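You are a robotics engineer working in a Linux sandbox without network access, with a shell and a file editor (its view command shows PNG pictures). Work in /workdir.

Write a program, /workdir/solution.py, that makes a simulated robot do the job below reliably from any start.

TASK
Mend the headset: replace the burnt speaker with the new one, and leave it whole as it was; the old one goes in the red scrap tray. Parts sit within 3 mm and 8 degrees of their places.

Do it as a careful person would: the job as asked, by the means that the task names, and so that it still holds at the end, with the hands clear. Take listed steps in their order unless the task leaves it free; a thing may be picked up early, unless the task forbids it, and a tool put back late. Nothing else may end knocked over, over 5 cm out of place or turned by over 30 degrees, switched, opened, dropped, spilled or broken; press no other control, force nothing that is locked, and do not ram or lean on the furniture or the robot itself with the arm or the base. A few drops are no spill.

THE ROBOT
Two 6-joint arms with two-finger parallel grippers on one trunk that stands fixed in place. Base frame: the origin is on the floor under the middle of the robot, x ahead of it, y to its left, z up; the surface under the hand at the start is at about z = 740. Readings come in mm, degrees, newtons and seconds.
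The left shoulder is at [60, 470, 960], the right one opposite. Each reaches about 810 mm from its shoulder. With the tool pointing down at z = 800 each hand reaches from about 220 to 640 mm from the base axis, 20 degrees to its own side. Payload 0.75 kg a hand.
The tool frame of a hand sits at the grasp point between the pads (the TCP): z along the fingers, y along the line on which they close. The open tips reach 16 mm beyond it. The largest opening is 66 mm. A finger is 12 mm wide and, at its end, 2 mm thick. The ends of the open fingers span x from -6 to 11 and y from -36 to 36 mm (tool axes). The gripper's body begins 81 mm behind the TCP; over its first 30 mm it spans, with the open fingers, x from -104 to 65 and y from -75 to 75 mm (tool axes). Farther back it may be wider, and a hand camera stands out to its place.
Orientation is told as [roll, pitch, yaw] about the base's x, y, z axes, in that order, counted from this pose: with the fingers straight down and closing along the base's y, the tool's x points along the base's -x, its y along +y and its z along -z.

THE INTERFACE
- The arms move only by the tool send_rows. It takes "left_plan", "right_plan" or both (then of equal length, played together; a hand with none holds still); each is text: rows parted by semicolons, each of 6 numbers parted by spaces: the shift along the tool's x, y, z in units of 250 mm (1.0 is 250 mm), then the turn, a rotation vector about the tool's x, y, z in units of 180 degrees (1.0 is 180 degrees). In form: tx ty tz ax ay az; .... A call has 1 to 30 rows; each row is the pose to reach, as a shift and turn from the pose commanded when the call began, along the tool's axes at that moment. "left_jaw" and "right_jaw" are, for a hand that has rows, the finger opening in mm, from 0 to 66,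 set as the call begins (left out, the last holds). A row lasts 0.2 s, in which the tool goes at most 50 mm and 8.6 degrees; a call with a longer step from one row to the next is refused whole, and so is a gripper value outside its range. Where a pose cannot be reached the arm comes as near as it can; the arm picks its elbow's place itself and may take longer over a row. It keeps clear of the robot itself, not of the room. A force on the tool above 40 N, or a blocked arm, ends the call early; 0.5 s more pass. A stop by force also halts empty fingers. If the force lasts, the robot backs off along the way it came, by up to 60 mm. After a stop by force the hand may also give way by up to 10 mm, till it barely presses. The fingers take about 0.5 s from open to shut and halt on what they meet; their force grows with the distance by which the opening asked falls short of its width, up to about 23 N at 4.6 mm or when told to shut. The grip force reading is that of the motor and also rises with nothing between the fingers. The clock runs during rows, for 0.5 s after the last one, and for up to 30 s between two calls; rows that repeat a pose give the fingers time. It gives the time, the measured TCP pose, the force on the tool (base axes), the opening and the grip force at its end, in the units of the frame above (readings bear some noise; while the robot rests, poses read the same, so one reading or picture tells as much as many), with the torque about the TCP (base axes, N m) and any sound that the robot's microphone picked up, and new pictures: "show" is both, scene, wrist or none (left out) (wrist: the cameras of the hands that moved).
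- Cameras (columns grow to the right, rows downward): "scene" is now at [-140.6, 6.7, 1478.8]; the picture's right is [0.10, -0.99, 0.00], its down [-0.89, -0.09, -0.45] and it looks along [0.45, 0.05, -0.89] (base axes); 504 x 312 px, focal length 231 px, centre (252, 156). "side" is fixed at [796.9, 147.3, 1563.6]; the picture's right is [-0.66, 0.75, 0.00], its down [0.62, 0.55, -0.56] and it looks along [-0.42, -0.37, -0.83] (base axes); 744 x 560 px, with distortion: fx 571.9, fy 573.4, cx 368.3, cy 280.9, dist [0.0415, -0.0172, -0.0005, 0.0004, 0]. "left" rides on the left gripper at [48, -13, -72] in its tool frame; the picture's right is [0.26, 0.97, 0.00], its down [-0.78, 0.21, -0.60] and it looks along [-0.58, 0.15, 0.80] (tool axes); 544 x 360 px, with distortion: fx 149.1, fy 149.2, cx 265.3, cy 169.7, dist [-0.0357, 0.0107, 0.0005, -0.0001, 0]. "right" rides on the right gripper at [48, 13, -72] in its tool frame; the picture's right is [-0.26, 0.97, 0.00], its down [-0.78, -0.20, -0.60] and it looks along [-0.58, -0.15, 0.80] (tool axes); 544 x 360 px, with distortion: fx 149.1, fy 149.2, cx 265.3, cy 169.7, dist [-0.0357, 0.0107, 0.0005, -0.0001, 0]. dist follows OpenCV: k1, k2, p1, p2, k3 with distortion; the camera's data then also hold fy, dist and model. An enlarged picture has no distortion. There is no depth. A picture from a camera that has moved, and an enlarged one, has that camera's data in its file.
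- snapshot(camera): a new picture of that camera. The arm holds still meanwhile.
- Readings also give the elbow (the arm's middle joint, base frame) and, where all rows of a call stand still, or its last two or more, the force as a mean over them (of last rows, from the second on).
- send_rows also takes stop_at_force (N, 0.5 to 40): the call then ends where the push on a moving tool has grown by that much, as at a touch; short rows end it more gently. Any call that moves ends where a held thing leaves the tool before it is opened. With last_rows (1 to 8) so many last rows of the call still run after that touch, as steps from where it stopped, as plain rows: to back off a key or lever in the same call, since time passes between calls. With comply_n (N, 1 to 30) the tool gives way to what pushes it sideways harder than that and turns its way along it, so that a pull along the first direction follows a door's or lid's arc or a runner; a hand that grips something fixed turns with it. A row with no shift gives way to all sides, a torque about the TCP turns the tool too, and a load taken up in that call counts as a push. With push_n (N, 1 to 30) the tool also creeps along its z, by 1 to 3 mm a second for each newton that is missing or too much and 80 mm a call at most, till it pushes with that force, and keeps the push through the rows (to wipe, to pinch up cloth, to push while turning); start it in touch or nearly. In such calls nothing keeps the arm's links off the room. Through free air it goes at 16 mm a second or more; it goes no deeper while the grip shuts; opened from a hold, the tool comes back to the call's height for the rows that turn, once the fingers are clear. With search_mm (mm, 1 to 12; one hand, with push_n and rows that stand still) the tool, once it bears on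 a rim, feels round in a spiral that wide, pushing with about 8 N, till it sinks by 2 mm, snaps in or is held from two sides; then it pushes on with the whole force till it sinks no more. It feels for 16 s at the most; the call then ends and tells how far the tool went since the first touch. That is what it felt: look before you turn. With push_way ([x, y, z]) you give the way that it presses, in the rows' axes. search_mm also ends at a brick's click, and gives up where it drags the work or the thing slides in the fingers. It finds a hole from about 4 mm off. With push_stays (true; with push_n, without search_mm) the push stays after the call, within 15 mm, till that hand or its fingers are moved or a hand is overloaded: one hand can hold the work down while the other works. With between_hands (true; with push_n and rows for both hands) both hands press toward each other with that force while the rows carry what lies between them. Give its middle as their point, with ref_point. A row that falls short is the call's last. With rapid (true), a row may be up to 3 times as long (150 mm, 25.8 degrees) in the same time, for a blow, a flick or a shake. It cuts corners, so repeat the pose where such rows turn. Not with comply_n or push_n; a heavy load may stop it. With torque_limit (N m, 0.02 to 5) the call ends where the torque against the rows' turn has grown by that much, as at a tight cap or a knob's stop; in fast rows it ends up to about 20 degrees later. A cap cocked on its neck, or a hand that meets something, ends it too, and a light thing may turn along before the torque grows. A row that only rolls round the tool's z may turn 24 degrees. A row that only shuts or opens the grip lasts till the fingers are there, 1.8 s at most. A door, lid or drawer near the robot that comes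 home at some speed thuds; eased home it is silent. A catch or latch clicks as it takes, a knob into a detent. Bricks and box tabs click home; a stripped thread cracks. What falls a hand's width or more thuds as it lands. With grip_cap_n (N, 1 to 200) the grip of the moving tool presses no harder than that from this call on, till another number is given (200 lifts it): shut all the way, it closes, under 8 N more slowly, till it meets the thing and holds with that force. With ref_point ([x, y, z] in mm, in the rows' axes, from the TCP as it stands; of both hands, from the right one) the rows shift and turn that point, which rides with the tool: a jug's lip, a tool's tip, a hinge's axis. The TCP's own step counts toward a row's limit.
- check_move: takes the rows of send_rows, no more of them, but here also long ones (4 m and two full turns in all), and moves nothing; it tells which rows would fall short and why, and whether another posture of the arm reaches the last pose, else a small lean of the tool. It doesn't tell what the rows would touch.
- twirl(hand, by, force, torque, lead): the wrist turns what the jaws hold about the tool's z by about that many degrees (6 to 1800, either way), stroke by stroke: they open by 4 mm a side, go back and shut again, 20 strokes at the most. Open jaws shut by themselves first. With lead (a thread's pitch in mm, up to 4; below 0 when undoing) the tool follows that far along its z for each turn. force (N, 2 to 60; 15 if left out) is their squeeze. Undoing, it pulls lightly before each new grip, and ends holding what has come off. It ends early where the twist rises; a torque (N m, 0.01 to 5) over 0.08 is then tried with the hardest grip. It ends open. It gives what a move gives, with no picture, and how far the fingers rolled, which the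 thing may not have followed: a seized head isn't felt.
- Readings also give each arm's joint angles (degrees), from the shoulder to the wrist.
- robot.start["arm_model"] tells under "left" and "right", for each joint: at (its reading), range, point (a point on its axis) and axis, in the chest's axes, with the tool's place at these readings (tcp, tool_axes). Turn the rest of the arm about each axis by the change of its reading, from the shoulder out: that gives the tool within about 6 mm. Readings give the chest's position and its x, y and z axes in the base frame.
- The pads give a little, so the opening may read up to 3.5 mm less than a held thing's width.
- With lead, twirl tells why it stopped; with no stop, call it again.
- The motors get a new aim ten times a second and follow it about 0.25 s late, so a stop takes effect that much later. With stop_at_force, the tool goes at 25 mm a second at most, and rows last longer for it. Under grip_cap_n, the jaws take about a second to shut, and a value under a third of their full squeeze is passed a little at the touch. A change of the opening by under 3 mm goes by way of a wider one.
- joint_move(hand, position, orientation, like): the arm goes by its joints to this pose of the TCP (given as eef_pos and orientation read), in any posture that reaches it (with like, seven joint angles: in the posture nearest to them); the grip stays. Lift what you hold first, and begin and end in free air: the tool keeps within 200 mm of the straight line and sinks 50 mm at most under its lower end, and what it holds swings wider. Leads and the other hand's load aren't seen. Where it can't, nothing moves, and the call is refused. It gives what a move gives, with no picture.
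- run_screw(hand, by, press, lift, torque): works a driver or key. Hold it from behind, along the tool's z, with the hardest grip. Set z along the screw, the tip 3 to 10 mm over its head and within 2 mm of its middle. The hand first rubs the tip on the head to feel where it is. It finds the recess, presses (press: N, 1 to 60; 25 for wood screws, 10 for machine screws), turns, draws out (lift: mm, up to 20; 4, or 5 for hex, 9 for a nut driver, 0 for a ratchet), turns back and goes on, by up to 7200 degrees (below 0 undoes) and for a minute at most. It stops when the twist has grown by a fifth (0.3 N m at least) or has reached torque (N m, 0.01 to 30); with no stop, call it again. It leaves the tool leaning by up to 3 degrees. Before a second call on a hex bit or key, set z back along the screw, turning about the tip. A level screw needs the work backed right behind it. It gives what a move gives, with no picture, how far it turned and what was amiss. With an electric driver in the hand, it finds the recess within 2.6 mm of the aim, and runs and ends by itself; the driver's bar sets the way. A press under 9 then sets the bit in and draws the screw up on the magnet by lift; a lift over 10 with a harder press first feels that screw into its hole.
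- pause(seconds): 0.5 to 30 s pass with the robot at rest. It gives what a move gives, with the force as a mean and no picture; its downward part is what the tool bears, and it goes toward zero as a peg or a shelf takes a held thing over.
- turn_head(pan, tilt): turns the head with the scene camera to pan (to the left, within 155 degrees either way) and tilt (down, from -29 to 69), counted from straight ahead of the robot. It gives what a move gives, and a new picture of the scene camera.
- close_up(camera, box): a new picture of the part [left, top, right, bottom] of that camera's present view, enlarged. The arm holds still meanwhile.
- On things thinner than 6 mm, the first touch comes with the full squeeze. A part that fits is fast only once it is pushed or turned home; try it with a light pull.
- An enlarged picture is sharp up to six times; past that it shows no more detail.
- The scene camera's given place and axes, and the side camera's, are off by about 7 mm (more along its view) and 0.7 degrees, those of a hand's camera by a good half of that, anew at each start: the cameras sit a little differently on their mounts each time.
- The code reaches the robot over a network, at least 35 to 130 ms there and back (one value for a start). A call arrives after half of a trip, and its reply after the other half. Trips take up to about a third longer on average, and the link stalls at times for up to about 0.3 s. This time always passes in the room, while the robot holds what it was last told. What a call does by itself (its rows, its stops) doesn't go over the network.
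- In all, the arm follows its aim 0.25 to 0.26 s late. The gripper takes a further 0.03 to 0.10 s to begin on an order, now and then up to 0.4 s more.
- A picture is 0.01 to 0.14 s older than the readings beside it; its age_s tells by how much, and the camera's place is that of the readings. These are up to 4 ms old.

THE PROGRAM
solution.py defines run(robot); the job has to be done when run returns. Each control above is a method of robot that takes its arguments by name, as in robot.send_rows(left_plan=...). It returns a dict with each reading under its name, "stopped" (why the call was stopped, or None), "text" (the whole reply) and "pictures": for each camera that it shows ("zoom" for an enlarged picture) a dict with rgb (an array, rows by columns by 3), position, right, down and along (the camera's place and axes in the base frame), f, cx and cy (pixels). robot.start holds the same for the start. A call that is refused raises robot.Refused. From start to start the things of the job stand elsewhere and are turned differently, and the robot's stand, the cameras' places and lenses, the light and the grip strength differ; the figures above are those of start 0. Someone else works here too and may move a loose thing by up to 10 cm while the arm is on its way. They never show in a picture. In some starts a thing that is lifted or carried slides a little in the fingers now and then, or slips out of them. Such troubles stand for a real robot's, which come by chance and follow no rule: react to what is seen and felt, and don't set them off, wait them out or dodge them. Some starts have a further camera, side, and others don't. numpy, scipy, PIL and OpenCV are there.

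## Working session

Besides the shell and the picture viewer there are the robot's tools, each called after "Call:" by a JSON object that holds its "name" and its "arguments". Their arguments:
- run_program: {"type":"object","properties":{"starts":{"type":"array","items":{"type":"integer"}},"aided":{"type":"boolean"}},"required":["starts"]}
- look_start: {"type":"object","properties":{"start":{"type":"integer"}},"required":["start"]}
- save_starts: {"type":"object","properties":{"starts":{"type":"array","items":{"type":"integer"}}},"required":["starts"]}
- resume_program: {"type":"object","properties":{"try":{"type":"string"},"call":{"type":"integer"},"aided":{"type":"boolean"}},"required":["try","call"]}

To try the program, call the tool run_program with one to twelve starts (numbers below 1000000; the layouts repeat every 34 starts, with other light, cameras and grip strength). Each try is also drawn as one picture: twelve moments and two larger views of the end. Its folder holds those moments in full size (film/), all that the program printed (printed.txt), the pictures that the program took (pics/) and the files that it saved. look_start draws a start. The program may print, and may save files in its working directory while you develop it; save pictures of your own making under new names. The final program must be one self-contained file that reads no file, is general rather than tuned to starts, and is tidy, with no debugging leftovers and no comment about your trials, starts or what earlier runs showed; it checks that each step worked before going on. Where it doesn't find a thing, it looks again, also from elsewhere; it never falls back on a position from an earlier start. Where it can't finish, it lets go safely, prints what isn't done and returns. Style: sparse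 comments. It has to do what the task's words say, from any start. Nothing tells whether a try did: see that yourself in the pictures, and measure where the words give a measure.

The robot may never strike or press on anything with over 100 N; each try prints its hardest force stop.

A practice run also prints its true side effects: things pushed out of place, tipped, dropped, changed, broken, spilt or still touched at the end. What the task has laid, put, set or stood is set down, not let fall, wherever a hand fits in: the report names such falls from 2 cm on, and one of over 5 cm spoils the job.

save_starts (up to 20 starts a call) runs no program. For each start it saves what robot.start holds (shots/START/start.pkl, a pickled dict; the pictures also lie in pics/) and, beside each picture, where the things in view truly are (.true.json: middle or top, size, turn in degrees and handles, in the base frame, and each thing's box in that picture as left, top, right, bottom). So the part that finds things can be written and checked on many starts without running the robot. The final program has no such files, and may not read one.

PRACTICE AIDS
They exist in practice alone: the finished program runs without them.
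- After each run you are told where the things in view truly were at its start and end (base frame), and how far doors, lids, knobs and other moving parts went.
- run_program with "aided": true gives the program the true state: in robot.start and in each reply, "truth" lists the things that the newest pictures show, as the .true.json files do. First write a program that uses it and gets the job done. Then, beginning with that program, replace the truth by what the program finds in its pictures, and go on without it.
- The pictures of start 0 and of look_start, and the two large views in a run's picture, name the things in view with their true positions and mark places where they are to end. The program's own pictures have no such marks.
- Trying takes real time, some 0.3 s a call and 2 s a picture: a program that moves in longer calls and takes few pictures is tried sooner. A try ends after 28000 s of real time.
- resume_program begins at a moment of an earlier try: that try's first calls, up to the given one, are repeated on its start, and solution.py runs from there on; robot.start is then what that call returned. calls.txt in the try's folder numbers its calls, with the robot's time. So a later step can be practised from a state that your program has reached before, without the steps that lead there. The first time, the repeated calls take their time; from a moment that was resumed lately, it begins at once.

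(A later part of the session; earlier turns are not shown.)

```bash
cd /workdir && cat src/e_plan.py && sed -n 1,420p src/f_job.py
```

```text
# ---------------------------------------------------------------- choosing a grip

class Part:
    """A part of the headset. Its pose is that of its middle, which seat counts from the cup's face.

    It goes in by depth. The fingers open to opening, and take it with their tips hold over its middle.
    Its upset is the part that stands in for it while it lies on its side or on its face.
    """
    snaps, spins, tone, turns, good, upset, lie = False, False, 0, (0,), .75, None, None

    def __init__(self, name, shape, radius, height, seat, depth, width, opening, hold, **traits):
        self.name, self.shape, self.radius, self.height, self.seat, self.depth = name, shape, radius, height, seat, depth
        self.width, self.opening, self.hold = width, opening, hold
        self.pose, self.where, self.tugs = Pose(UP * CUP_Z + seat, np.eye(3)), 'cup', 0
        vars(self).update(traits)

    def like(self, **traits):
        other = copy.copy(self)
        vars(other).update(traits)
        return other

    def turned(self, pose):
        return [Pose(pose.p, pose.R @ rot([0, 0, turn])) for turn in self.turns]

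    def doubt(self, aside):
        return vec(aside, aside, 3, 8, 8, 15 if len(self.turns) > 1 else .1)

    def rim(self, pose=None, margin=0):
        p, R = pose or self.pose
        return np.concatenate([SPOKES[::6] * (self.radius + margin) + UP * s * self.height / 2
                               for s in (-1, 1)]) @ R.T + p

    def block(self):
        return [*self.pose.p[:2], self.radius, self.rim()[:, 2].max()]


CUP_Z = 767.
YAWS = np.arange(0, 360, 10)
LEANS = np.arange(-24, 37, 4)
Grip = collections.namedtuple('Grip', 'cost hand held goal')


def hand_points(gap):
    points = [(65, y, -88) for y in (-30, 0, 30)] + [(-104, y, -97) for y in (-40, 0, 40)]
    points += [(x, y, -97) for x in (-30, 30) for y in (-75, 75)]
    for d in (0, 3, 6, 9, 14, 22, 32, 44, 56):
        section = [(4.9 + .2 * d, 0), (-4.9 - .36 * d, 0), (0, 0), (4.9 + .2 * d, 2 + .44 * d),
                   (-4.9 - .36 * d, 2 + .44 * d), (0, 2 + .44 * d)]
        points += [(x, s * (gap / 2 + y), -d) for x, y in section for s in (-1, 1)]
    return np.array(points, float)


def holds(part):
    """Ways to hold a level part: the fingertips' places and turns about its middle (kind by yaw), and their costs."""
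    is_pin = part.shape is PIN
    sides = (-36, 36) if part.radius > 40 else (0,) if part.lie is None else (0, -2.5, 2.5)
    p, R, cost = [], [], []
    for lean, side, ahead in itertools.product(LEANS, sides, (-3, -1.5, 0, 1.5, 3, 4.5) if is_pin else (0,)):
        sin, cos = np.sin(np.radians(lean)), np.cos(np.radians(lean))
        off_pad = abs(ahead * cos - 3 * sin) * is_pin
        if off_pad < 3.6:
            p.append(vec(ahead, side, part.hold + 3.5 * abs(sin) * (not is_pin)))
            R.append(tool(0, lean))
            cost.append(((lean - (16 if is_pin else 4)) / 14) ** 2 + (off_pad / 1.8) ** 2 + abs(side) * (part.radius < 40))
    turns = np.array([rot([0, 0, yaw]) for yaw in YAWS])
    return np.einsum('yij,kj->kyi', turns, p), np.einsum('yij,kjl->kyil', turns, R), np.array(cost)[:, None]


def crowding(part, p, R, blocks):
    """The cost of how near the hand comes to other things in these poses."""
    points = np.concatenate([hand_points(part.opening), hand_points(part.width)[12:40]])
    P = (p[..., None, :] + points @ np.swapaxes(R, -1, -2)).astype(np.float32)
    low = (P[..., 2] - ground(P)).min(-1)
    clear = np.full(p.shape[:-1], 9.)
    for x, y, radius, top in blocks[np.linalg.norm(blocks[:, :2] - p[0, 0, :2], axis=1) < blocks[:, 2] + 170]:
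        gap = np.maximum(np.hypot(P[..., 0] - x, P[..., 1] - y) - radius, 2 * (P[..., 2] - top))
        clear = np.minimum(clear, gap.min(-1))
    return ((4 - clear).clip(0) / 1.7) ** 2 + 30 * (1 - clear).clip(0) + 30 * (.3 - low).clip(0)


def strain(hand, p, R):
    """The cost of these poses to the arm: a long reach, a wrist that is twisted far, or one that is hardly bent."""
    arm = p - R[..., 2] * WRIST - hand.shoulder()
    reach = np.linalg.norm(arm, axis=-1)
    twist = np.degrees(np.arccos((unit(arm[..., :2]) * -unit(R[..., :2, 0])).sum(-1).clip(-1, 1)))
    pitch = np.arcsin(arm[..., 2:] / reach[..., None]) - np.arccos((reach[..., None] / ARM).clip(0, 1))
    forearm = unit(arm * (1, 1, 0)) * np.cos(pitch) + UP * np.sin(pitch)
    bend = np.degrees(np.arccos((forearm * R[..., 2]).sum(-1).clip(-1, 1)))
    return (((reach - 540).clip(0) / 18) ** 2 + 3 * (reach - 588).clip(0) + (twist / 90) ** 2 + (twist - 150).clip(0)
            + ((32 - bend).clip(0) / 6) ** 2)


def efforts(hands, part, pose, blocks):
    """For each hand, the cost of each hold on the part in this pose."""
    p, R, cost = holds(part)
    tilt = level(pose.R)[0]
    p, R = p @ tilt.T + pose.p, tilt @ R
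    slant = np.degrees(np.arccos(-R[..., 2, 2].clip(-1, 1)))
    cost = cost / 2 + crowding(part, p, R, blocks) + ((slant - 25).clip(0) / 8) ** 2 + (8 * R[..., 2, 1]) ** 2
    return np.array([cost + strain(hand, p, R) for hand in hands])


def askew(part, period):
    """For a part that must be taken one way, the cost of each yaw of the hand."""
    return 0 if part.lie is None else (wrap(YAWS - level(part.pose.R)[1] - part.lie, period) / 9) ** 2


def choose(hands, part, goal, here, there):
    """The cheapest grip that suits both ends of a carry; the goal is turned to suit it, if the part spins."""
    p, R, _ = holds(part)
    yaw = level(part.pose.R)[1]
    turns = wrap(YAWS) if part.spins else [wrap(level(goal.R)[1] - yaw)]
    total = np.stack([here + np.roll(there, -int(round(turn / 10)), -1) + abs(turn) / 120 for turn in turns], -1)
    for index in np.argsort(total, axis=None)[:60]:
        h, kind, k, t = np.unravel_index(index, total.shape)
        held = inverse(compose(Pose(np.zeros(3), rot([0, 0, -yaw])), Pose(p[kind, k], R[kind, k])))
        end = Pose(goal.p, level(goal.R)[0] @ rot([0, 0, yaw + turns[t]]))
        if all(hands[h].solve(*compose(pose, inverse(held))) is not None for pose in (part.pose, end)):
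            return Grip(total[h, kind, k, t], hands[h], held, end)
    return Grip(np.inf, None, None, None)


# ---------------------------------------------------------------- the job

# How far (mm and degrees) a known thing may seem off after a long move, and after a short one.
WIDE, NARROW = vec(3, 3, 3, 2, 2, 2.5), vec(.8, .8, .8, .5, .5, .6)
STAND_OFF = 20.


class Lost(Exception):
    """The part is not in the fingers, or not where it was thought to be."""


class Job:
    def __init__(self, robot):
        self.robot = robot
        self.hands = [Hand(robot, side) for side in ('left', 'right')]
        self.cup, self.rack = Pose(UP * CUP_Z, np.eye(3)), Pose(RACK, np.eye(3))
        self.pad = Part('ear pad', PAD, 44, 26, 13 * UP, 13, 16, 32, 2, snaps=True, tone=-1, good=.55)
        self.screen = Part('dust screen', SCREEN, 27.5, 7, 10 * UP, 6, 55, 66, -1.8, snaps=True)
        self.pins = [Part('pin', PIN, 4.5, 19, corner + 2.5 * UP, 9.7, 9, 18, 3.7, snaps=True, spins=True)
                     for corner in CORNERS]
        self.plate = Part('plate', PLATE, 39, 12, 6 * UP, 10.5, 51, 62, 0, turns=(0, -60, 60))
        self.gasket = Part('gasket', GASKET, 23, 7, 7 * UP, 4.5, 46, 57, -1.5)
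        self.old = Part('burnt speaker', SPEAKER, 20, 14, UP, 6, 40, 51, 1.2, spins=True, tone=-1)
        self.new = Part('new speaker', SPEAKER, 20, 14, UP, 6, 40, 51, 1.2, spins=True, tone=1)
        self.new.where = 'unknown'
        for pin in self.pins:
            pin.upset = Part('pin', LYING_PIN, 4.5, 9, pin.seat, 0, 9, 18, -3.7, tone=1, turns=range(0, 360, 30), good=.85,
                             lie=0, where='unknown')
        self.parts = [self.pad, self.screen, *self.pins, self.plate, self.gasket, self.old, self.new]
        self.head = self.head_turn = self.tray = self.holding = self.held = None
        self.slots, self.perch = {}, vec(1, 1, 14)

    # ------------------------------------------------------------ what is where

    def seat(self, part):
        return shifted(self.cup, part.seat)

    def slot(self, pin):
        return shifted(self.rack, RACK_HOLES[self.slots[pin]])

    def things(self, but=None):
        blocks = [(*self.cup.p[:2], 41.5, self.cup.p[2])]
        if self.tray is not None:
            blocks += [(*(self.tray + 50 * u)[:2], 9, self.tray[2] + 16) for u in SPOKES[::3]]
        for part in self.parts:
            if part is self.plate and part is not but:
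                x, y, _, top = part.block()
                blocks += [(x, y, 25.5, top), (x, y, 39, top - 9.5)]
            elif part is not but and part.where != 'unknown':
                blocks.append(part.block())
        return np.r_[HEADSET, blocks]

    def blocks(self, but=None):
        return np.r_[self.things(but), RACK_BLOCKS]

    def look(self, hand):
        return hand.look(self.things(self.holding), self.holding and self.holding.rim(self.held))

    def set_cup(self, pose):
        self.cup = pose
        for part in self.parts:
            if part.where == 'cup':
                part.pose = self.seat(part)

    def see_cup(self, view, doubt, front=()):
        """Measure the cup by its face, or by the plate on it."""
        front = list(front)
        for part in self.parts:
            if part.where == 'cup' and part is not self.plate:
                front.append((part.shape[:2] if part in self.pins else part.shape, part.pose))
            elif part.where == 'cup':
                pose, share = fit(PLATE, view, part.pose, doubt, front)
                pose = shifted(pose, -part.seat)
                break
        else:
            pose, share = fit(CUP, view, self.cup, doubt, front)
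        if share > .5:
            self.set_cup(pose)
        return share > .5

    def see_cradle(self, view, front):
        pose, share = fit(CRADLE, view, Pose(self.cup.p - self.perch, np.eye(3)), (2.5, 2.5, 2.5, .4, .4, .1),
                          [*front, (CUP_BODY, self.cup)])
        return pose.p if share > .6 else None

    def track_cup(self, view, _, front):
        """Under a wide part the cup is hidden, but the cradle in which it lies is not."""
        cradle = self.see_cradle(view, front)
        if cradle is not None:
            self.set_cup(Pose(cradle + self.perch, self.cup.R))
        return cradle is not None

    def see_rack(self, view, doubt, front=()):
        pins = [pin for pin in self.pins if pin.where == 'rack']
        shape = pin_heads(RACK_HOLES[[self.slots[pin] for pin in pins]]) + RACK_TOP
        pose, share = fit(shape, view, self.rack, doubt * vec(.7, 1, .7, .4, .4, .4), front)
        if share > .5:
            self.rack = pose
            for pin in pins:
                pin.pose = self.slot(pin)
        return share > .5

    def hole_filled(self, view, pin):
        middle = self.slot(pin).p
        hole, around = (np.median(sample(view.rgb[..., 0], view.project(middle + SPOKES * r))) for r in (1, 3.9))
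        return hole > .65 * around

    def rests(self, part, P):
        """The ways in which a part may lie about there: on the cup, against it or beside it; a pin, on anything."""
        if part.shape is LYING_PIN:
            blocks = self.blocks()
            tops = np.sort(np.r_[ground(P), blocks[np.linalg.norm(blocks[:, :2] - P[:2], axis=1) < blocks[:, 2] + 20, 3]])
            yield from (Pose(vec(P[0], P[1], top + 4.5), np.eye(3)) for top in tops[np.diff(tops, prepend=0) > 4])
            return
        away = (P - self.cup.p) * (1, 1, 0)
        top = max([other.block()[3] for other in self.parts if other.where == 'cup'] + [self.cup.p[2]])
        if norm(away) < 45:
            for sunk in (0, 8):
                yield Pose(vec(P[0], P[1], top + part.height / 2 - sunk), np.eye(3))
        if 35 < norm(away) < 45 + part.radius:
            yield Pose(vec(P[0], P[1], (top + BOARD_Z + part.height) / 2), rot(np.cross(UP, unit(away)) * 22))
        if norm(away) > 25 + part.radius:
            yield from resting(P, part.height)

    def plausible(self, part, view, pose):
        """Whether that is no other thing: it stands free, and is as light or as dark as the part."""
        others = np.array([HEADSET[1]] + [other.block() for other in self.parts if other is not part and (
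            other.where in ('loose', 'rack') or other.where == 'cup' and other.radius == part.radius)])
        others = others[(others[:, 2] < 5) | (part.radius > 5)]
        apart = np.linalg.norm(others[:, :2] - pose.p[:2], axis=1)
        if part.radius < 5:
            tops = view.project(others[:, [0, 1, 3]] - 4.5 * UP)
            apart = np.linalg.norm(tops - view.project(pose.p), axis=1) / view.scale(pose.p)
        return (apart > .6 * (others[:, 2] + part.radius)).all() and (part.where != 'unknown' or toned(part, view, pose)[0])

    def identify(self, part, view, near):
        """Fit a loose part whose tilt and turn are not well known."""
        guesses = [near] + [Pose(p, R @ rot([0, 0, level(near.R)[1]])) for p, R in self.rests(part, near.p)]
        best = None, 0
        for guess in itertools.chain(*zip(*map(part.turned, guesses))):
            pose, share = fit(part.shape, view, guess, part.doubt(4))
            if share > best[1] and self.plausible(part, view, pose):
                best = pose, share
            if best[1] > part.good + .08:
                break
        if best[1] > .72 * part.good:
            part.pose, part.where = best[0], 'loose'
        return best[1] > .72 * part.good

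    def hunt(self, part, view, zoom, middle, half):
        """Search a view for the part, and check the likeliest places in enlarged pictures."""
        turn = rot([0, 0, level(part.pose.R)[1]])
        poses = [Pose(p, R @ turn) for cell in grid(half, (40, 40)) for p, R in self.rests(part, np.r_[cell + middle[:2], 0])]
        found = [(pose, share) for pose, share in search(part, view, poses)
                 if share > .35 and self.plausible(part, view, pose)]
        tried = []
        for pose, _ in sorted(found, key=lambda result: -result[1]):
            if len(tried) < 3 and all(norm(pose.p - p) > 15 for p in tried):
                tried.append(pose.p)
                if self.identify(part, zoom(part.rim(pose, 10)), pose):
                    return True
        return False

    def standing(self, hand, pin):
        """Whether the pin stands in its hole, in the cup or in the rack."""
        for where, hole in (('cup', self.seat(pin)), ('rack', self.slot(pin))):
            if norm((hole.p - hand.pose().p)[:2]) < 90:
                view = hand.zoom(pin.rim(hole, 26))
                if where == 'cup':
                    self.see_cup(view, WIDE)
                    pose, share = fit(PIN[:2], view, shifted(self.seat(pin), 2.5 * UP), (.7, .7, 2.2, 4, 4, .1))
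                    found = share > .6 and toned(pin.upset, view, shifted(pose, 5 * UP))[0]
                else:
                    pose, share = fit(PIN[:1], view, hole, (2, 2, 2, 3, 3, .1))
                    found = share > .4 and self.hole_filled(view, pin)
                if found:
                    pin.where, pin.pose = where, pose
                    return True
        return False

    def head_zoom(self, P):
        view = View(self.robot.close_up(camera='scene', box=self.head.box(P))['pictures']['zoom'], self.head.gain)
        return view.at(self.head.p, self.head_turn @ view.R)

    def overviews(self):
        """Pictures of the whole workplace with a way to enlarge them: from the head, then from the hands."""
        self.withdraw()
        for y in (-200, 110):
            yield self.head_zoom(vec(-25, y, BOARD_Z) + SPOKES * (160, 200, 0)), self.head_zoom
        for hand, y in zip(self.hands[::-1] * 2, (-270, 190, -100, 30)):
            self.travel(hand, self.station(hand, vec(-20, y, 0)))
            yield self.look(hand), hand.zoom

    def locate(self, part, hand=None):
        """Find the part, right way up or upset."""
        forms = [form for form in (part not in self.pins and part, hand and part.upset) if form]
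        for form in [part] + forms:
            form.where = 'unknown'
        if hand:
            view = self.look(hand)
            if part in self.pins and self.standing(hand, part):
                return
            if any(self.hunt(form, view, hand.zoom, part.pose.p, (120, 120)) for form in forms):
                return
        for view, zoom in self.overviews():
            if any(self.hunt(form, view, zoom, vec(-30, -40, 0), (160, 360)) for form in forms):
                return
        raise Trouble('the %s is nowhere to be seen' % part.name)

    def locate_tray(self):
        for view, _ in self.overviews():
            tray, _ = find_tray(view, (0, -40), (200, 400))
            if tray is not None:
                self.tray = tray
                return
        raise Trouble('the scrap tray is nowhere to be seen')

    def survey(self):
        self.withdraw()
        for pan, tilt in ((0, 60), (0, 50), (15, 55), (-15, 55), (0, 40)):
            view = View(self.robot.turn_head(pan=pan, tilt=tilt)['pictures']['scene'])
            found = find_board(view)
            if found:
                break
        else:
            raise Trouble('the board with the headset is nowhere to be seen')
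        board, self.head = found
        self.head_turn = self.head.R @ view.R.T
        for hand in self.hands:
            hand.board = board
        self.locate_tray()
        self.locate(self.new)

    # ------------------------------------------------------------ moving about

    def station(self, hand, P, z=860):
        """A pose high over this place."""
        arm = (P - hand.shoulder()) * (1, 1, 0)
        return Pose((hand.shoulder() + unit(arm) * min(norm(arm), 1400 - z)) * (1, 1, 0) + z * UP, tool(bearing(arm)))

    def withdraw(self, but=None):
        for hand, side in zip(self.hands, (1, -1)):
            if hand.out and hand is not but:
                p, R = hand.pose()
                if p[2] < 850:
                    hand.go(vec(p[0], p[1], 850), R, straight=True)
                hand.go(*compose(inverse(hand.board), Pose(vec(300, side * 430, 930), tool(-15 * side))))
                hand.out = False

    def enter(self, hand, P):
        """Bring a hand from its rest to the board, and let it learn where it is."""
        self.withdraw(but=hand)
        hand.out = True
        for x, y in ((0, 0), (-50, 0), (30, 60), (30, -60)):
            if not hand.known:
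                hand.go(*self.station(hand, vec(x, y, 0), 920))
                if hand.calibrate():
                    self.look(hand)
        if not hand.known:
            raise Trouble('the %s hand does not see the board' % hand.side)
        hand.go(*self.station(hand, P))
        self.look(hand)

    def check_hold(self, hand):
        part = self.holding
        if part:
            part.pose = compose(hand.pose(), self.held)
            if hand.dropped or hand.gap < .5 * part.width:
                raise Lost

    def travel(self, hand, pose):
        """Go there over whatever lies between, no higher than need be."""
        if not hand.out:
            self.enter(hand, pose.p)
        start, q = hand.pose(), hand.reach(*pose)
        if norm((pose.p - start.p)[:2]) > 10 or norm(rotvec(pose.R @ start.R.T)) > 12:
            count = int(max(norm(pose.p - start.p) / 160, abs(q - hand.q).max() / 70)) + 1
            path = [hand.pose(hand.q + (q - hand.q) * t) for t in np.linspace(0, 1, 6 * count + 1)]
            points = hand_points(hand.gap)
            if self.holding:
                points = np.r_[points, self.holding.rim(self.held)]
            P = np.concatenate([points @ R.T + p * (1, 1, 0) for p, R in path])
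            blocks = self.blocks(self.holding)
            near = np.linalg.norm(P[:, None, :2] - blocks[:, :2], axis=-1) < blocks[:, 2] + 10
            z = (np.where(near, blocks[:, 3], BOARD_Z + 19).max(1) - P[:, 2]).max() + 13
            if start.p[2] < z - 3:
                hand.go(vec(*start.p[:2], z), start.R, straight=True)
                self.check_hold(hand)
            for p, R in path[6::6]:
                hand.go(vec(*p[:2], max(z, pose.p[2], min(p[2], z + 25))), R)
                self.check_hold(hand)
        if norm(hand.pose().p - pose.p) > 3:
            hand.go(*pose)
            self.check_hold(hand)

    def stand_off(self, hand, pose):
        self.travel(hand, Pose(pose.p + STAND_OFF * hand.slant(*pose), pose.R))

    def close_in(self, hand, target, within, judge=lambda: True):
        """Come down on the target from the stand-off, again and again till it is met; judge measures on the way."""
        def miss():
            (p, R), now = target(), hand.pose(hand.landed)
            lead = shifted(self.held, -UP * self.holding.height / 2).p if self.holding else 0 * UP
            return p + (R - now.R) @ lead - now.p, norm(rotvec(R @ now.R.T))
        slant, hand.heard = hand.slant(*target()), ''
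        for attempt in range(5):
            step, turn = miss()
            if norm((step + STAND_OFF * slant) * (1, 1, .5)) > 2 or turn > 1:
                hand.go(target().p + STAND_OFF * slant, target().R)
            hand.go(target().p + 11 * slant, target().R)
            judge()
            if miss()[1] > 2.5 and attempt < 2:
                continue
            for height in (5, 0):
                hand.glide(miss()[0] + height * slant)
            if judge() and norm(miss()[0][:2]) < within * (1 + attempt / 4):
                break
        self.check_hold(hand)

    def lower(self, hand, z, step=4, most=4):
        """Go on straight down to that height, or till the hand is held up by most; gives what is left to go."""
        due, led = hand.pose(hand.landed).p[2], 0
        soft = np.clip(norm((hand.pose().p - hand.shoulder())[:2]) / 560, .5, 1)
        while True:
            left, lag = hand.pose().p[2] - z, hand.pose().p[2] - due
            if left < .8 or lag > most * soft or 'snap' in hand.heard:
                break
            drop = max(left / np.ceil(left / step / soft), 1.2)
            lead = 1.15 * (lag + drop) * (lag > 2.2 * soft)
            hand.glide((led - lead) * hand.give() - drop * UP, loaded=lead + led > 0)
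            due, led = due - drop, lead
        self.check_hold(hand)
        return left

    def rise(self, hand, heights):
        p, R = hand.pose()
        for height in heights:
            hand.go(p + height * UP, R, straight=True)
            self.check_hold(hand)

    def work(self, hand, pose, way, limit):
        """Pull (way 1) or push (-1) toward the pose, ever harder, till it is reached or a catch gives."""
        force = 1.
        while force < limit:
            z = hand.pose().p[2]
            if ('pop' if way > 0 else 'snap') in hand.heard or (z - pose.p[2]) * way > -.5:
                break
            miss = hand.go(vec(*pose.p[:2], z + 1.8 * way), pose.R, force=-way * force)
            force = max(0, force - way * miss[2])
            self.check_hold(hand)
        hand.go(vec(*pose.p[:2], hand.pose().p[2]), pose.R, force=0)
        return force < limit or ('pop' if way > 0 else 'snap') in hand.heard

    # ------------------------------------------------------------ taking and putting

    def plan(self, part, goal):
        here, there = (efforts(self.hands, part, pose, self.blocks(part)) for pose in (part.pose, goal))
        return choose(self.hands, part, goal, here + askew(part, 180), there)

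    def plan_swing(self, part, upset):
        """A grip with the tips leaning back, from which the upset part can be swung up."""
        here = efforts(self.hands, upset, upset.pose, self.blocks()) + askew(upset, 360)
        leans = np.degrees(np.arcsin(holds(upset)[1][:, :1, 0, 2]))
        there = ((leans + 20).clip(0) / 6) ** 2 + 0 * here
        if part in self.pins:
            there += efforts(self.hands, part, self.slot(part), self.blocks()).min((1, 2), keepdims=True)
        return choose(self.hands, upset, upset.pose, here, there - there.min())

    def measure(self, hand, part, doubt=WIDE):
        """Fit the part where it should be, in a close picture."""
        if part.where == 'rack':
            view = hand.zoom(part.rim(margin=26))
            return self.see_rack(view, doubt) and self.hole_filled(view, part)
        if part.where != 'cup':
            return self.identify(part, hand.zoom(part.rim(margin=12)), part.pose)
        view = hand.zoom(part.rim(margin=26 if part in self.pins else max(48 - part.radius, 12)))
        if part is self.pad:
            pose, share = fit(PAD_ON_CUP, view, part.pose, doubt * (1, 1, 1, 1, 1, .1))
            if share > .45:
                self.set_cup(Pose(shifted(pose, -part.seat).p, self.cup.R))
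            return share > .45
        seen = self.see_cup(view, doubt)
        if part is self.plate:
            return seen
        if part in self.pins:
            pose, share = fit(PIN[1:2], view, part.pose, (.6, .6, 1.8 if part.tugs else .4, 1, 1, .1))
        else:
            pose, share = fit(part.shape, view, part.pose, (2, 2, 2, 1.5, 1.5, .1))
        if share > .4:
            part.pose = Pose(pose.p, part.pose.R)
        return share > .4 and (seen or part not in self.pins)

    def pick(self, part, plan):
        """Take the part as planned and draw it clear; gives the hand and the part's goal."""
        def over():
            p, R = compose(part.pose, inverse(grip.held))
            return Pose(vec(p[0], p[1], part.block()[3] + 3.5), R)
        for _ in range(5):
            grip, before = plan(), part.pose
            hand = grip.hand
            if hand is None or grip.cost > 150:
                raise Trouble('no hand gets at the %s' % part.name)
            self.stand_off(hand, over())
            if abs(hand.gap - part.opening) > 2:
                hand.grip(part.opening)
            self.look(hand)
            if not self.measure(hand, part):
                raise Lost
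            if norm(part.pose.p - before.p) < 9 and norm(rotvec(part.pose.R @ before.R.T)) < 7:
                break
        if part.radius < 5:
            self.close_in(hand, over, .9, lambda: self.measure(hand, part, NARROW) or self.measure(hand, part))
        else:
            self.close_in(hand, over, 1.2)
        # The pad is held best with the inner finger down on the screen.
        deeper = 3 * (part is self.pad and norm((part.pose.p - self.cup.p)[:2]) < 10) + (part.lie is not None)
        if self.lower(hand, compose(part.pose, inverse(grip.held)).p[2] - deeper) > 2.5 + deeper:
            raise Lost
```

```bash
cd /workdir && sed -n 420,832p src/f_job.py
```

```text
            raise Lost
        if part in self.pins and self.measure(hand, part, 2 * NARROW):
            if abs(compose(inverse(hand.pose()), part.pose).p - grip.held.p)[0] > 2.2:
                raise Lost
        hand.grip(0, 25 if part.snaps else 15, 7)
        if not part.width - 4 < hand.gap < part.width + 3:
            raise Lost
        self.holding, loose = part, part.where == 'loose'
        self.held = compose(inverse(hand.pose()), part.pose)
        if part.snaps and norm(part.pose.p - self.seat(part).p) < 7:
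            p, R = hand.pose()
            # A hard pull cocks the part, so a fresh grip is tried before a harder pull.
            part.tugs += 1
            if not self.work(hand, Pose(p + 20 * UP, R), 1, np.clip(6 + 3 * part.tugs, 11, 20)):
                hand.go(p + UP, R, straight=True)
                raise Lost
            heights = [5]
        else:
            heights = [8] if loose else [4, 9, 15]
        part.where = 'hand'
        self.rise(hand, heights)
        return hand, grip.goal

    def release(self, hand, part):
        self.holding = None
        hand.grip(part.opening - 3)
        self.rise(hand, [5, part.height / 2 - part.hold + 14])

    def see_held(self, hand, view):
        """Measure how the part sits in the fingers."""
        part, local = self.holding, view.within(hand.pose())
        if part in self.pins:
            # A pin stays midway between the fingers, but it slides and swivels there.
            local.free = np.ones_like(local.free)
            for hull in FINGER:
                local.cover(on_finger(hull, np.sign(local.p[1]), hand.gap), 1)
            p, R = shifted(self.held, PIN_GRIP * UP)
            x = unit(np.cross((0, 1, 0), R[:, 2]))
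            grip = Pose(p * (1, 0, 1), np.c_[x, (0, 1, 0), np.cross(x, (0, 1, 0))])
            local = local.within(grip)
            held, share = fit(HELD_PIN, local, HERE, (.5, .25, 1.2, 1, 7, .1), grain=(.5, 1, .6, 90, 2, 90))
            if share < .85:
                other = fit(HELD_PIN, local, HERE, (2.5, .25, 3, 1, 14, .1), grain=(.8, 1, .8, 90, 3.5, 90))
                held, share = other if other[1] > share + .1 else (held, share)
            held = shifted(compose(grip, held), -PIN_GRIP * UP)
            held = Pose(held.p, swing(R[:, 2], held.R[:, 2]) @ R)
        else:
            turn = 1.5 if part is self.plate else .1
            held, share = fit(part.shape, local, self.held, (1.5, 1, 1.5, 2, 3, turn))
            if share < (.55 if part is self.pad else .75):
                held, share = max((held, share), fit(part.shape, local, self.held, (4, 2, 4, 4, 10, 3 * turn)),
                                  key=lambda result: result[1])
        if share > .4:
            self.held = held
        self.check_hold(hand)

    def aim(self, hand, goal):
        """The pose of the hand that puts the held part on the goal, upright as far as the arm can."""
        part = self.holding
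        R = goal.R if part is self.plate else swing(part.pose.R[:, 2], goal.R[:, 2]) @ part.pose.R
        foot = UP * part.height / 2
        for share in (1, .7, .4, 0):
            turned = rot(share * rotvec(R @ part.pose.R.T)) @ part.pose.R
            pose = compose(Pose(goal.p + (turned - R) @ foot, turned), inverse(self.held))
            if hand.solve(pose.p + (STAND_OFF + part.depth) * hand.slant(*pose), pose.R) is not None:
                break
        return pose

    def set_down(self, hand, goal):
        part = self.holding
        self.travel(hand, compose(Pose(goal.p + 20 * UP, goal.R), inverse(self.held)))
        self.look(hand)
        self.see_held(hand, hand.zoom(part.rim(margin=8)))
        p, R = self.aim(hand, goal)
        hand.heard = ''
        for height in (17, 10):
            hand.go(p + height * hand.slant(p, R), R)
        hand.glide(p + 5 * UP - hand.pose().p)
        self.lower(hand, p[2] - 7)
        hand.glide(.3 * UP)
        part.pose, part.where = Pose(part.pose.p, goal.R), 'loose'
        self.release(hand, part)
        if not self.measure(hand, part):
            raise Lost

    def ease(self, hand, goal):
        """Turn a held pin about its axis if the arm then reaches the goal better; tells whether it did."""
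        p, R = self.aim(hand, goal)
        angles = np.arange(-6, 7) * 10.
        turns = np.array([[rot([0, 0, angle]) for angle in angles]])
        p, R = goal.p + turns @ (p - goal.p), turns @ R
        cost = (strain(hand, p, R) + crowding(self.holding, p, R, self.blocks(self.holding)))[0] + abs(angles) / 20
        if cost.min() < cost[6] - 2:
            self.stand_off(hand, Pose(p[0, cost.argmin()] + 13 * UP, R[0, cost.argmin()]))
        return cost.min() < cost[6] - 2

    def insert(self, hand, goal, where):
        """Put the held part into the cup or the rack; tells whether it went in, and was let go."""
        part, is_pin = self.holding, self.holding in self.pins
        goal_of, see = (self.slot, self.see_rack) if where == 'rack' else (
            self.seat, self.track_cup if part.radius > 30 else self.see_cup)
        catch = part.snaps and where == 'cup'
        clear = UP * (part.depth + 3)

        def judge(doubt=NARROW):
            """See the part and its goal in one picture."""
            self.check_hold(hand)
            view = hand.zoom(np.r_[part.rim(margin=4), part.rim(goal_of(part), 21 if is_pin else 51 - part.radius)])
            self.see_held(hand, view)
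            return any(see(view, d, [(part.shape, part.pose)]) for d in (doubt, WIDE))

        def over():
            p, R = self.aim(hand, goal_of(part))
            return Pose(p + clear, R)

        def off():
            judge()
            return shifted(part.pose, -UP * part.height / 3).p - shifted(goal_of(part), -UP * part.height / 3).p

        self.stand_off(hand, compose(Pose(goal.p + clear, goal.R), inverse(self.held)))
        self.look(hand)
        judge(WIDE)
        if where == 'rack' and self.ease(hand, goal_of(part)):
            self.look(hand)
            judge(WIDE)
        for attempt in range(12 if is_pin else 6 if part is self.plate else 3):
            if attempt:
                self.rise(hand, [part.depth, part.depth + STAND_OFF])
                judge(2 * NARROW)
                # Later tries aim a little around the place that the pictures give.
                clear[:2] = .5 * attempt ** .5 * heading(bearing(hand.pose().R[:, 0]) + 137 * (attempt - 1))[:2]
            self.close_in(hand, over, .6 if is_pin or part is self.plate else .8, judge)
            home = Pose(vec(*hand.pose(hand.landed).p[:2], (over().p - clear)[2]), hand.pose().R)
            if part is self.plate:
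                self.lower(hand, home.p[2] + 1, 3, 3)
            else:
                short = self.lower(hand, home.p[2] - 1.5, 3, 6.5 if is_pin else 4) - 1.5
            if 'snap' in hand.heard or part is self.pad:
                break
            if is_pin:
                # Held deep, a pin is in once the fingertips touch down.
                tips = hand.pose().p[2] - 5 * abs(home.R[2, 0]) - goal_of(part).p[2]
                inside = short < (6.5 if catch else 4) or short < 7 and tips < 2
            else:
                miss = off()
                inside = miss[2] < (part.depth - 2 if catch else 4 if part is self.plate else 2) and norm(miss[:2]) < 2.5
            if inside and catch:
                self.work(hand, Pose(home.p - 4 * UP, home.R), -1, 12)
                if is_pin and attempt < 4 and 'snap' not in hand.heard:
                    inside = hand.pose().p[2] - home.p[2] < 1.5
            if inside:
                break
        else:
            if is_pin or part is self.plate:
                self.rise(hand, [part.depth, part.depth + 10])
                return False
        for _ in range(3 * (part is self.plate)):
            if norm(miss[:2]) > .55:
                hand.glide(-.8 * miss * (1, 1, 0))
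                miss = off()
        part.where, part.pose = where, goal_of(part)
        self.release(hand, part)
        return True

    def press(self, hand, part):
        """Press a part home with the fingertips."""
        R = hand.pose().R
        p = shifted(self.seat(part), UP * part.height / 2).p - R @ vec(4.5 * np.sign(-R[2, 0]), 0, 0)
        over = Pose(p + 9 * UP, R)
        self.stand_off(hand, over)
        hand.grip({self.pad: 66, self.screen: 30}.get(part, 0))
        self.close_in(hand, lambda: over, .8)
        self.lower(hand, p[2])
        self.work(hand, Pose(p - 4 * UP, R), -1, 24)
        self.rise(hand, [6, 18])
        hand.grip(part.opening)

    def seated(self, hand, part, slack=0.):
        """Whether a close picture shows the part in its place; if not, it counts as loose."""
        view = hand.zoom(part.rim(margin=26 if part in self.pins else max(52 - part.radius, 12)))
        part.where = 'loose'
        shape = PIN[:2] if part in self.pins else PAD_ON_CUP if part is self.pad else part.shape
        part.pose, share = fit(shape, view, part.pose, (1.5, 1.5, 2.5, 4, 4, 3 if part is self.plate else .1))
        front = [(shape, part.pose)]
        if part.radius > 30:
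            self.track_cup(view, WIDE, front)
        elif any(self.see_cup(view, doubt, front) for doubt in (2 * NARROW, WIDE)):
            cradle = self.see_cradle(view, front)
            if cradle is not None:
                self.perch = self.cup.p - cradle
        p, R = compose(inverse(self.seat(part)), part.pose)
        aside = norm(p[:2]) + (.5 + .5 * abs(wrap(level(R)[1], 90))) * (part is self.plate)
        if part.snaps and 'snap' in hand.heard or (share > .4 and aside < 2 + slack and p[2] < 1.5 + slack + part.snaps
                                                   and angle_between(R[:, 2], UP) < 2.5 + slack + 4 * part.snaps):
            part.where = 'cup'
            self.set_cup(shifted(part.pose, -part.seat) if part is self.plate else self.cup)
        return part.where == 'cup'

    def inspect(self, part):
        hand = self.plan(part, self.seat(part)).hand or self.hands[0]
        self.travel(hand, self.station(hand, self.cup.p, 805))
        hand.grip(66)
        hand.heard = ''
        self.look(hand)
        return self.seated(hand, part, .3)

    # ------------------------------------------------------------ the steps

    def carry(self, part, goal_of, finish):
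        """Take a part and finish with it, finding it again wherever it gets lost."""
        for attempt in range(16):
            try:
                if part.where == 'unknown':
                    self.right(part)
                    if part.where == 'rack' and finish == self.to_rack:
                        return
                elif finish(*self.pick(part, lambda goal=goal_of(): self.plan(part, goal))):
                    return
            except Lost:
                lost, self.holding = self.holding or (part.upset if part.where == 'unknown' else part), None
                hand = next(hand for hand in self.hands if hand.out)
                if hand.gap < lost.opening - 4:
                    hand.grip(lost.opening)
                p, R = hand.pose()
                hand.go(vec(p[0], p[1], max(p[2], 835)), R, straight=True)
                hand.grip(66)
                if part.where in ('cup', 'rack') and attempt % 3 < 2:
                    part.pose = self.seat(part) if part.where == 'cup' else self.slot(part)
                    self.look(hand)
                else:
                    part.pose = Pose(lost.pose.p, part.pose.R)
                    self.travel(hand, self.station(hand, lost.pose.p, 835))
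                    self.locate(part, hand)
        raise Trouble('the %s does not stay in the fingers or in its place' % part.name)

    def right(self, part):
        """Turn an upset part the right way up, or else lay it where that can be done."""
        upset = part.upset
        options = [(self.plan_swing(part, upset).cost, None, None)]
        forms = [upset] + [upset.like(width=19, opening=36, lie=90)] * (part in self.pins)
        for hands in (self.hands[:1], self.hands[1:], self.hands) * bool(options[0][0] > 10):
            for yaw in range(0, 360, 40):
                goal = Pose(self.parking(upset, hands, 30).p, rot([0, 0, yaw]))
                after = min(self.plan_swing(part, upset.like(pose=goal)).cost, 40)
                options += [(self.plan(form, goal).cost + after + form.width / 3, form, goal) for form in forms]
        _, form, goal = min(options, key=lambda option: option[0])
        if form:
            self.set_down(*self.pick(form, lambda: self.plan(form, goal)))
            upset.pose = form.pose
            return
        hand, _ = self.pick(upset, lambda: self.plan_swing(part, upset))
        self.holding, self.held, part.where = part, compose(self.held, LAID), 'hand'
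        self.swing_up(hand)
        self.to_rack(hand)

    def swing_up(self, hand):
        """Stand the held pin up: the board's far edge holds its tip while the hand draws back."""
        def upright():
            return bearing(-self.held.R[[2, 0], 2])

        def look():
            self.see_held(hand, hand.zoom(self.holding.rim(margin=8)))
            return shifted(self.held, -9.5 * UP)
        edge = BOARD_MIDDLE + (BOARD_SIZE[0] / 2, 245 if hand.side == 'left' else -240, -3)
        R = tool(0, np.clip(upright() - 42, 24, 36))
        self.stand_off(hand, Pose(edge + (18, 0, 12), R))
        self.look(hand)
        start = Pose(edge + (7, 0, 0) - R @ look().p, R)
        self.close_in(hand, lambda: start, 1.5)
        hand.grip(0, 3)
        for _ in range(26):
            tip = compose(hand.pose(), look()).p
            if upright() < 27 or tip[0] < edge[0] - 8:
                break
            hand.glide(vec(-1.5, 0, np.clip((edge - tip)[2], -1, 2)))
        hand.grip(0, 25)
        hand.go(hand.pose().p + (4, 0, 0), R)
        self.rise(hand, [22])
        look()
        if not -5 < upright() < 42:
            self.set_down(hand, self.parking(self.holding, [hand]))
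            raise Lost

    def parking(self, part, hands=None, room=24):
        """A free place on the board that these hands reach well; if none are given, the hand that reaches the part."""
        spots = grid((BOARD_SIZE / 2 - max(part.radius, 20) - 8) // 10 * 10, (10, 10)) + BOARD_MIDDLE[:2]
        blocks = np.r_[self.blocks(part), [(0, 0, 50, 0), (*LABEL[:2], 25, 0), (*RACK[:2] - (0, 40), 40, 0),
                                           (*RACK[:2] + (0, 40), 40, 0), (*self.tray[:2], 62, 0)]]
        free = (np.linalg.norm(spots[:, None] - blocks[:, :2], axis=-1) - blocks[:, 2]).min(1) - part.radius

        def far(hand, P):
            return ((np.linalg.norm(P - hand.shoulder()[:2], axis=-1) - 530 + 15 * (room - 24)).clip(0) / 30) ** 2
        if hands:
            cost = sum(far(hand, spots) for hand in hands)
        else:
            cost = np.min([far(hand, part.pose.p[:2]) + far(hand, spots) for hand in self.hands], 0)
        best = spots[(cost + np.linalg.norm(spots, axis=1) / 60 + ((room - free).clip(0) / 3) ** 2).argmin()]
        return Pose(vec(*best, BOARD_Z + part.height / 2), rot([0, 0, level(part.pose.R)[1]]))

    def lay_aside(self, part):
        def finish(hand, goal):
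            self.set_down(hand, goal)
            return True
        self.carry(part, lambda: self.parking(part), finish)

    def rack_pins(self):
        costs = np.zeros((4, 4))
        for k, pin in enumerate(self.pins):
            blocks = self.blocks(pin)
            here = efforts(self.hands, pin, pin.pose, blocks)
            for hole in range(4):
                self.slots[pin] = hole
                there = efforts(self.hands, pin, self.slot(pin), blocks)
                costs[k, hole] = (here.min(-1) + there.min(-1)).min()
        order = min(itertools.permutations(range(4)), key=lambda holes: (costs[range(4), holes] ** 2).sum())
        self.slots = dict(zip(self.pins, order))
        for pin in self.pins:
            self.carry(pin, lambda: self.slot(pin), self.to_rack)

    def to_rack(self, hand, goal=None):
        pin = self.holding
        if goal is None:
            turn = bearing(self.slot(pin).p - hand.shoulder()) - bearing(-hand.pose().R[:, 0])
            goal = Pose(self.slot(pin).p, rot([0, 0, level(pin.pose.R)[1] + turn]))
        if not self.insert(hand, goal, 'rack'):
            raise Trouble('the pin does not go into the rack')
        if not self.measure(hand, pin):
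            pin.where = 'loose'
            raise Lost
        return True

    def scrap(self, part):
        def goal_of():
            return Pose(self.tray + UP * part.height / 2, np.eye(3))

        def finish(hand, goal):
            for _ in range(3):
                self.travel(hand, compose(Pose(goal_of().p + 35 * UP, goal.R), inverse(self.held)))
                tray, _ = find_tray(self.look(hand), self.tray[:2], (130, 130))
                if tray is None:
                    raise Trouble('the scrap tray is gone')
                moved_by, self.tray = norm(tray - self.tray), tray
                if moved_by < 12:
                    break
            self.set_down(hand, Pose(goal_of().p, goal.R))
            return norm((part.pose.p - self.tray)[:2]) < 28
        self.carry(part, goal_of, finish)

    def put_back(self, part):
        def finish(hand, goal):
            if self.insert(hand, goal, 'cup'):
                if part.snaps and 'snap' not in hand.heard:
                    self.press(hand, part)
                self.seated(hand, part, .2 * attempt)
            elif part in self.pins:
                self.to_rack(hand)
            else:
                self.set_down(hand, self.parking(part, [hand]))
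            return True
        for attempt in range(6):
            self.carry(part, lambda: self.seat(part), finish)
            if part.where == 'cup':
                return
            if part is self.plate or part is self.gasket and attempt:
                self.clear_cup(part)
            elif part.where == 'rack' and all(pin.where == 'rack' for pin in self.pins):
                self.clear_cup(self.plate)
                self.put_back(self.plate)
        raise Trouble('the %s does not go into its place' % part.name)

    def clear_cup(self, part):
        """Lay the part aside, and see to it that the one under it sits right."""
        if norm((part.pose.p - self.cup.p)[:2]) < 45 + part.radius:
            self.lay_aside(part)
        under = self.gasket if part is self.plate else self.new
        if not self.inspect(under):
            self.put_back(under)

    def steps(self):
        yield 'find the headset, the tray and the new speaker', self.survey
        for part in (self.pad, self.screen):
            yield 'take off the ' + part.name, lambda part=part: self.lay_aside(part)
        yield 'pull the pins', self.rack_pins
        for part in (self.plate, self.gasket):
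            yield 'take off the ' + part.name, lambda part=part: self.lay_aside(part)
        yield 'put the burnt speaker in the tray', lambda: self.scrap(self.old)
        for part in (self.new, self.gasket, self.plate, *self.pins[::-1], self.screen, self.pad):
            yield 'fit the ' + part.name, lambda part=part: self.put_back(part)

    def let_go(self):
        hand = next((hand for hand in self.hands if hand.out), None)
        try:
            if self.holding:
                self.rise(hand, [10])
                self.set_down(hand, self.parking(self.holding, [hand]))
        except (Lost, Trouble):
            hand.grip(60)
        try:
            self.withdraw()
        except Trouble as trouble:
            print('The hand is not clear: %s.' % trouble)


def run(robot):
    job = Job(robot)
    steps = list(job.steps())
    try:
        while steps:
            steps[0][1]()
            steps.pop(0)
    except Trouble as trouble:
        print('Stopped: %s. Not done: %s.' % (trouble, '; '.join(name for name, _ in steps)))
    job.let_go()
```

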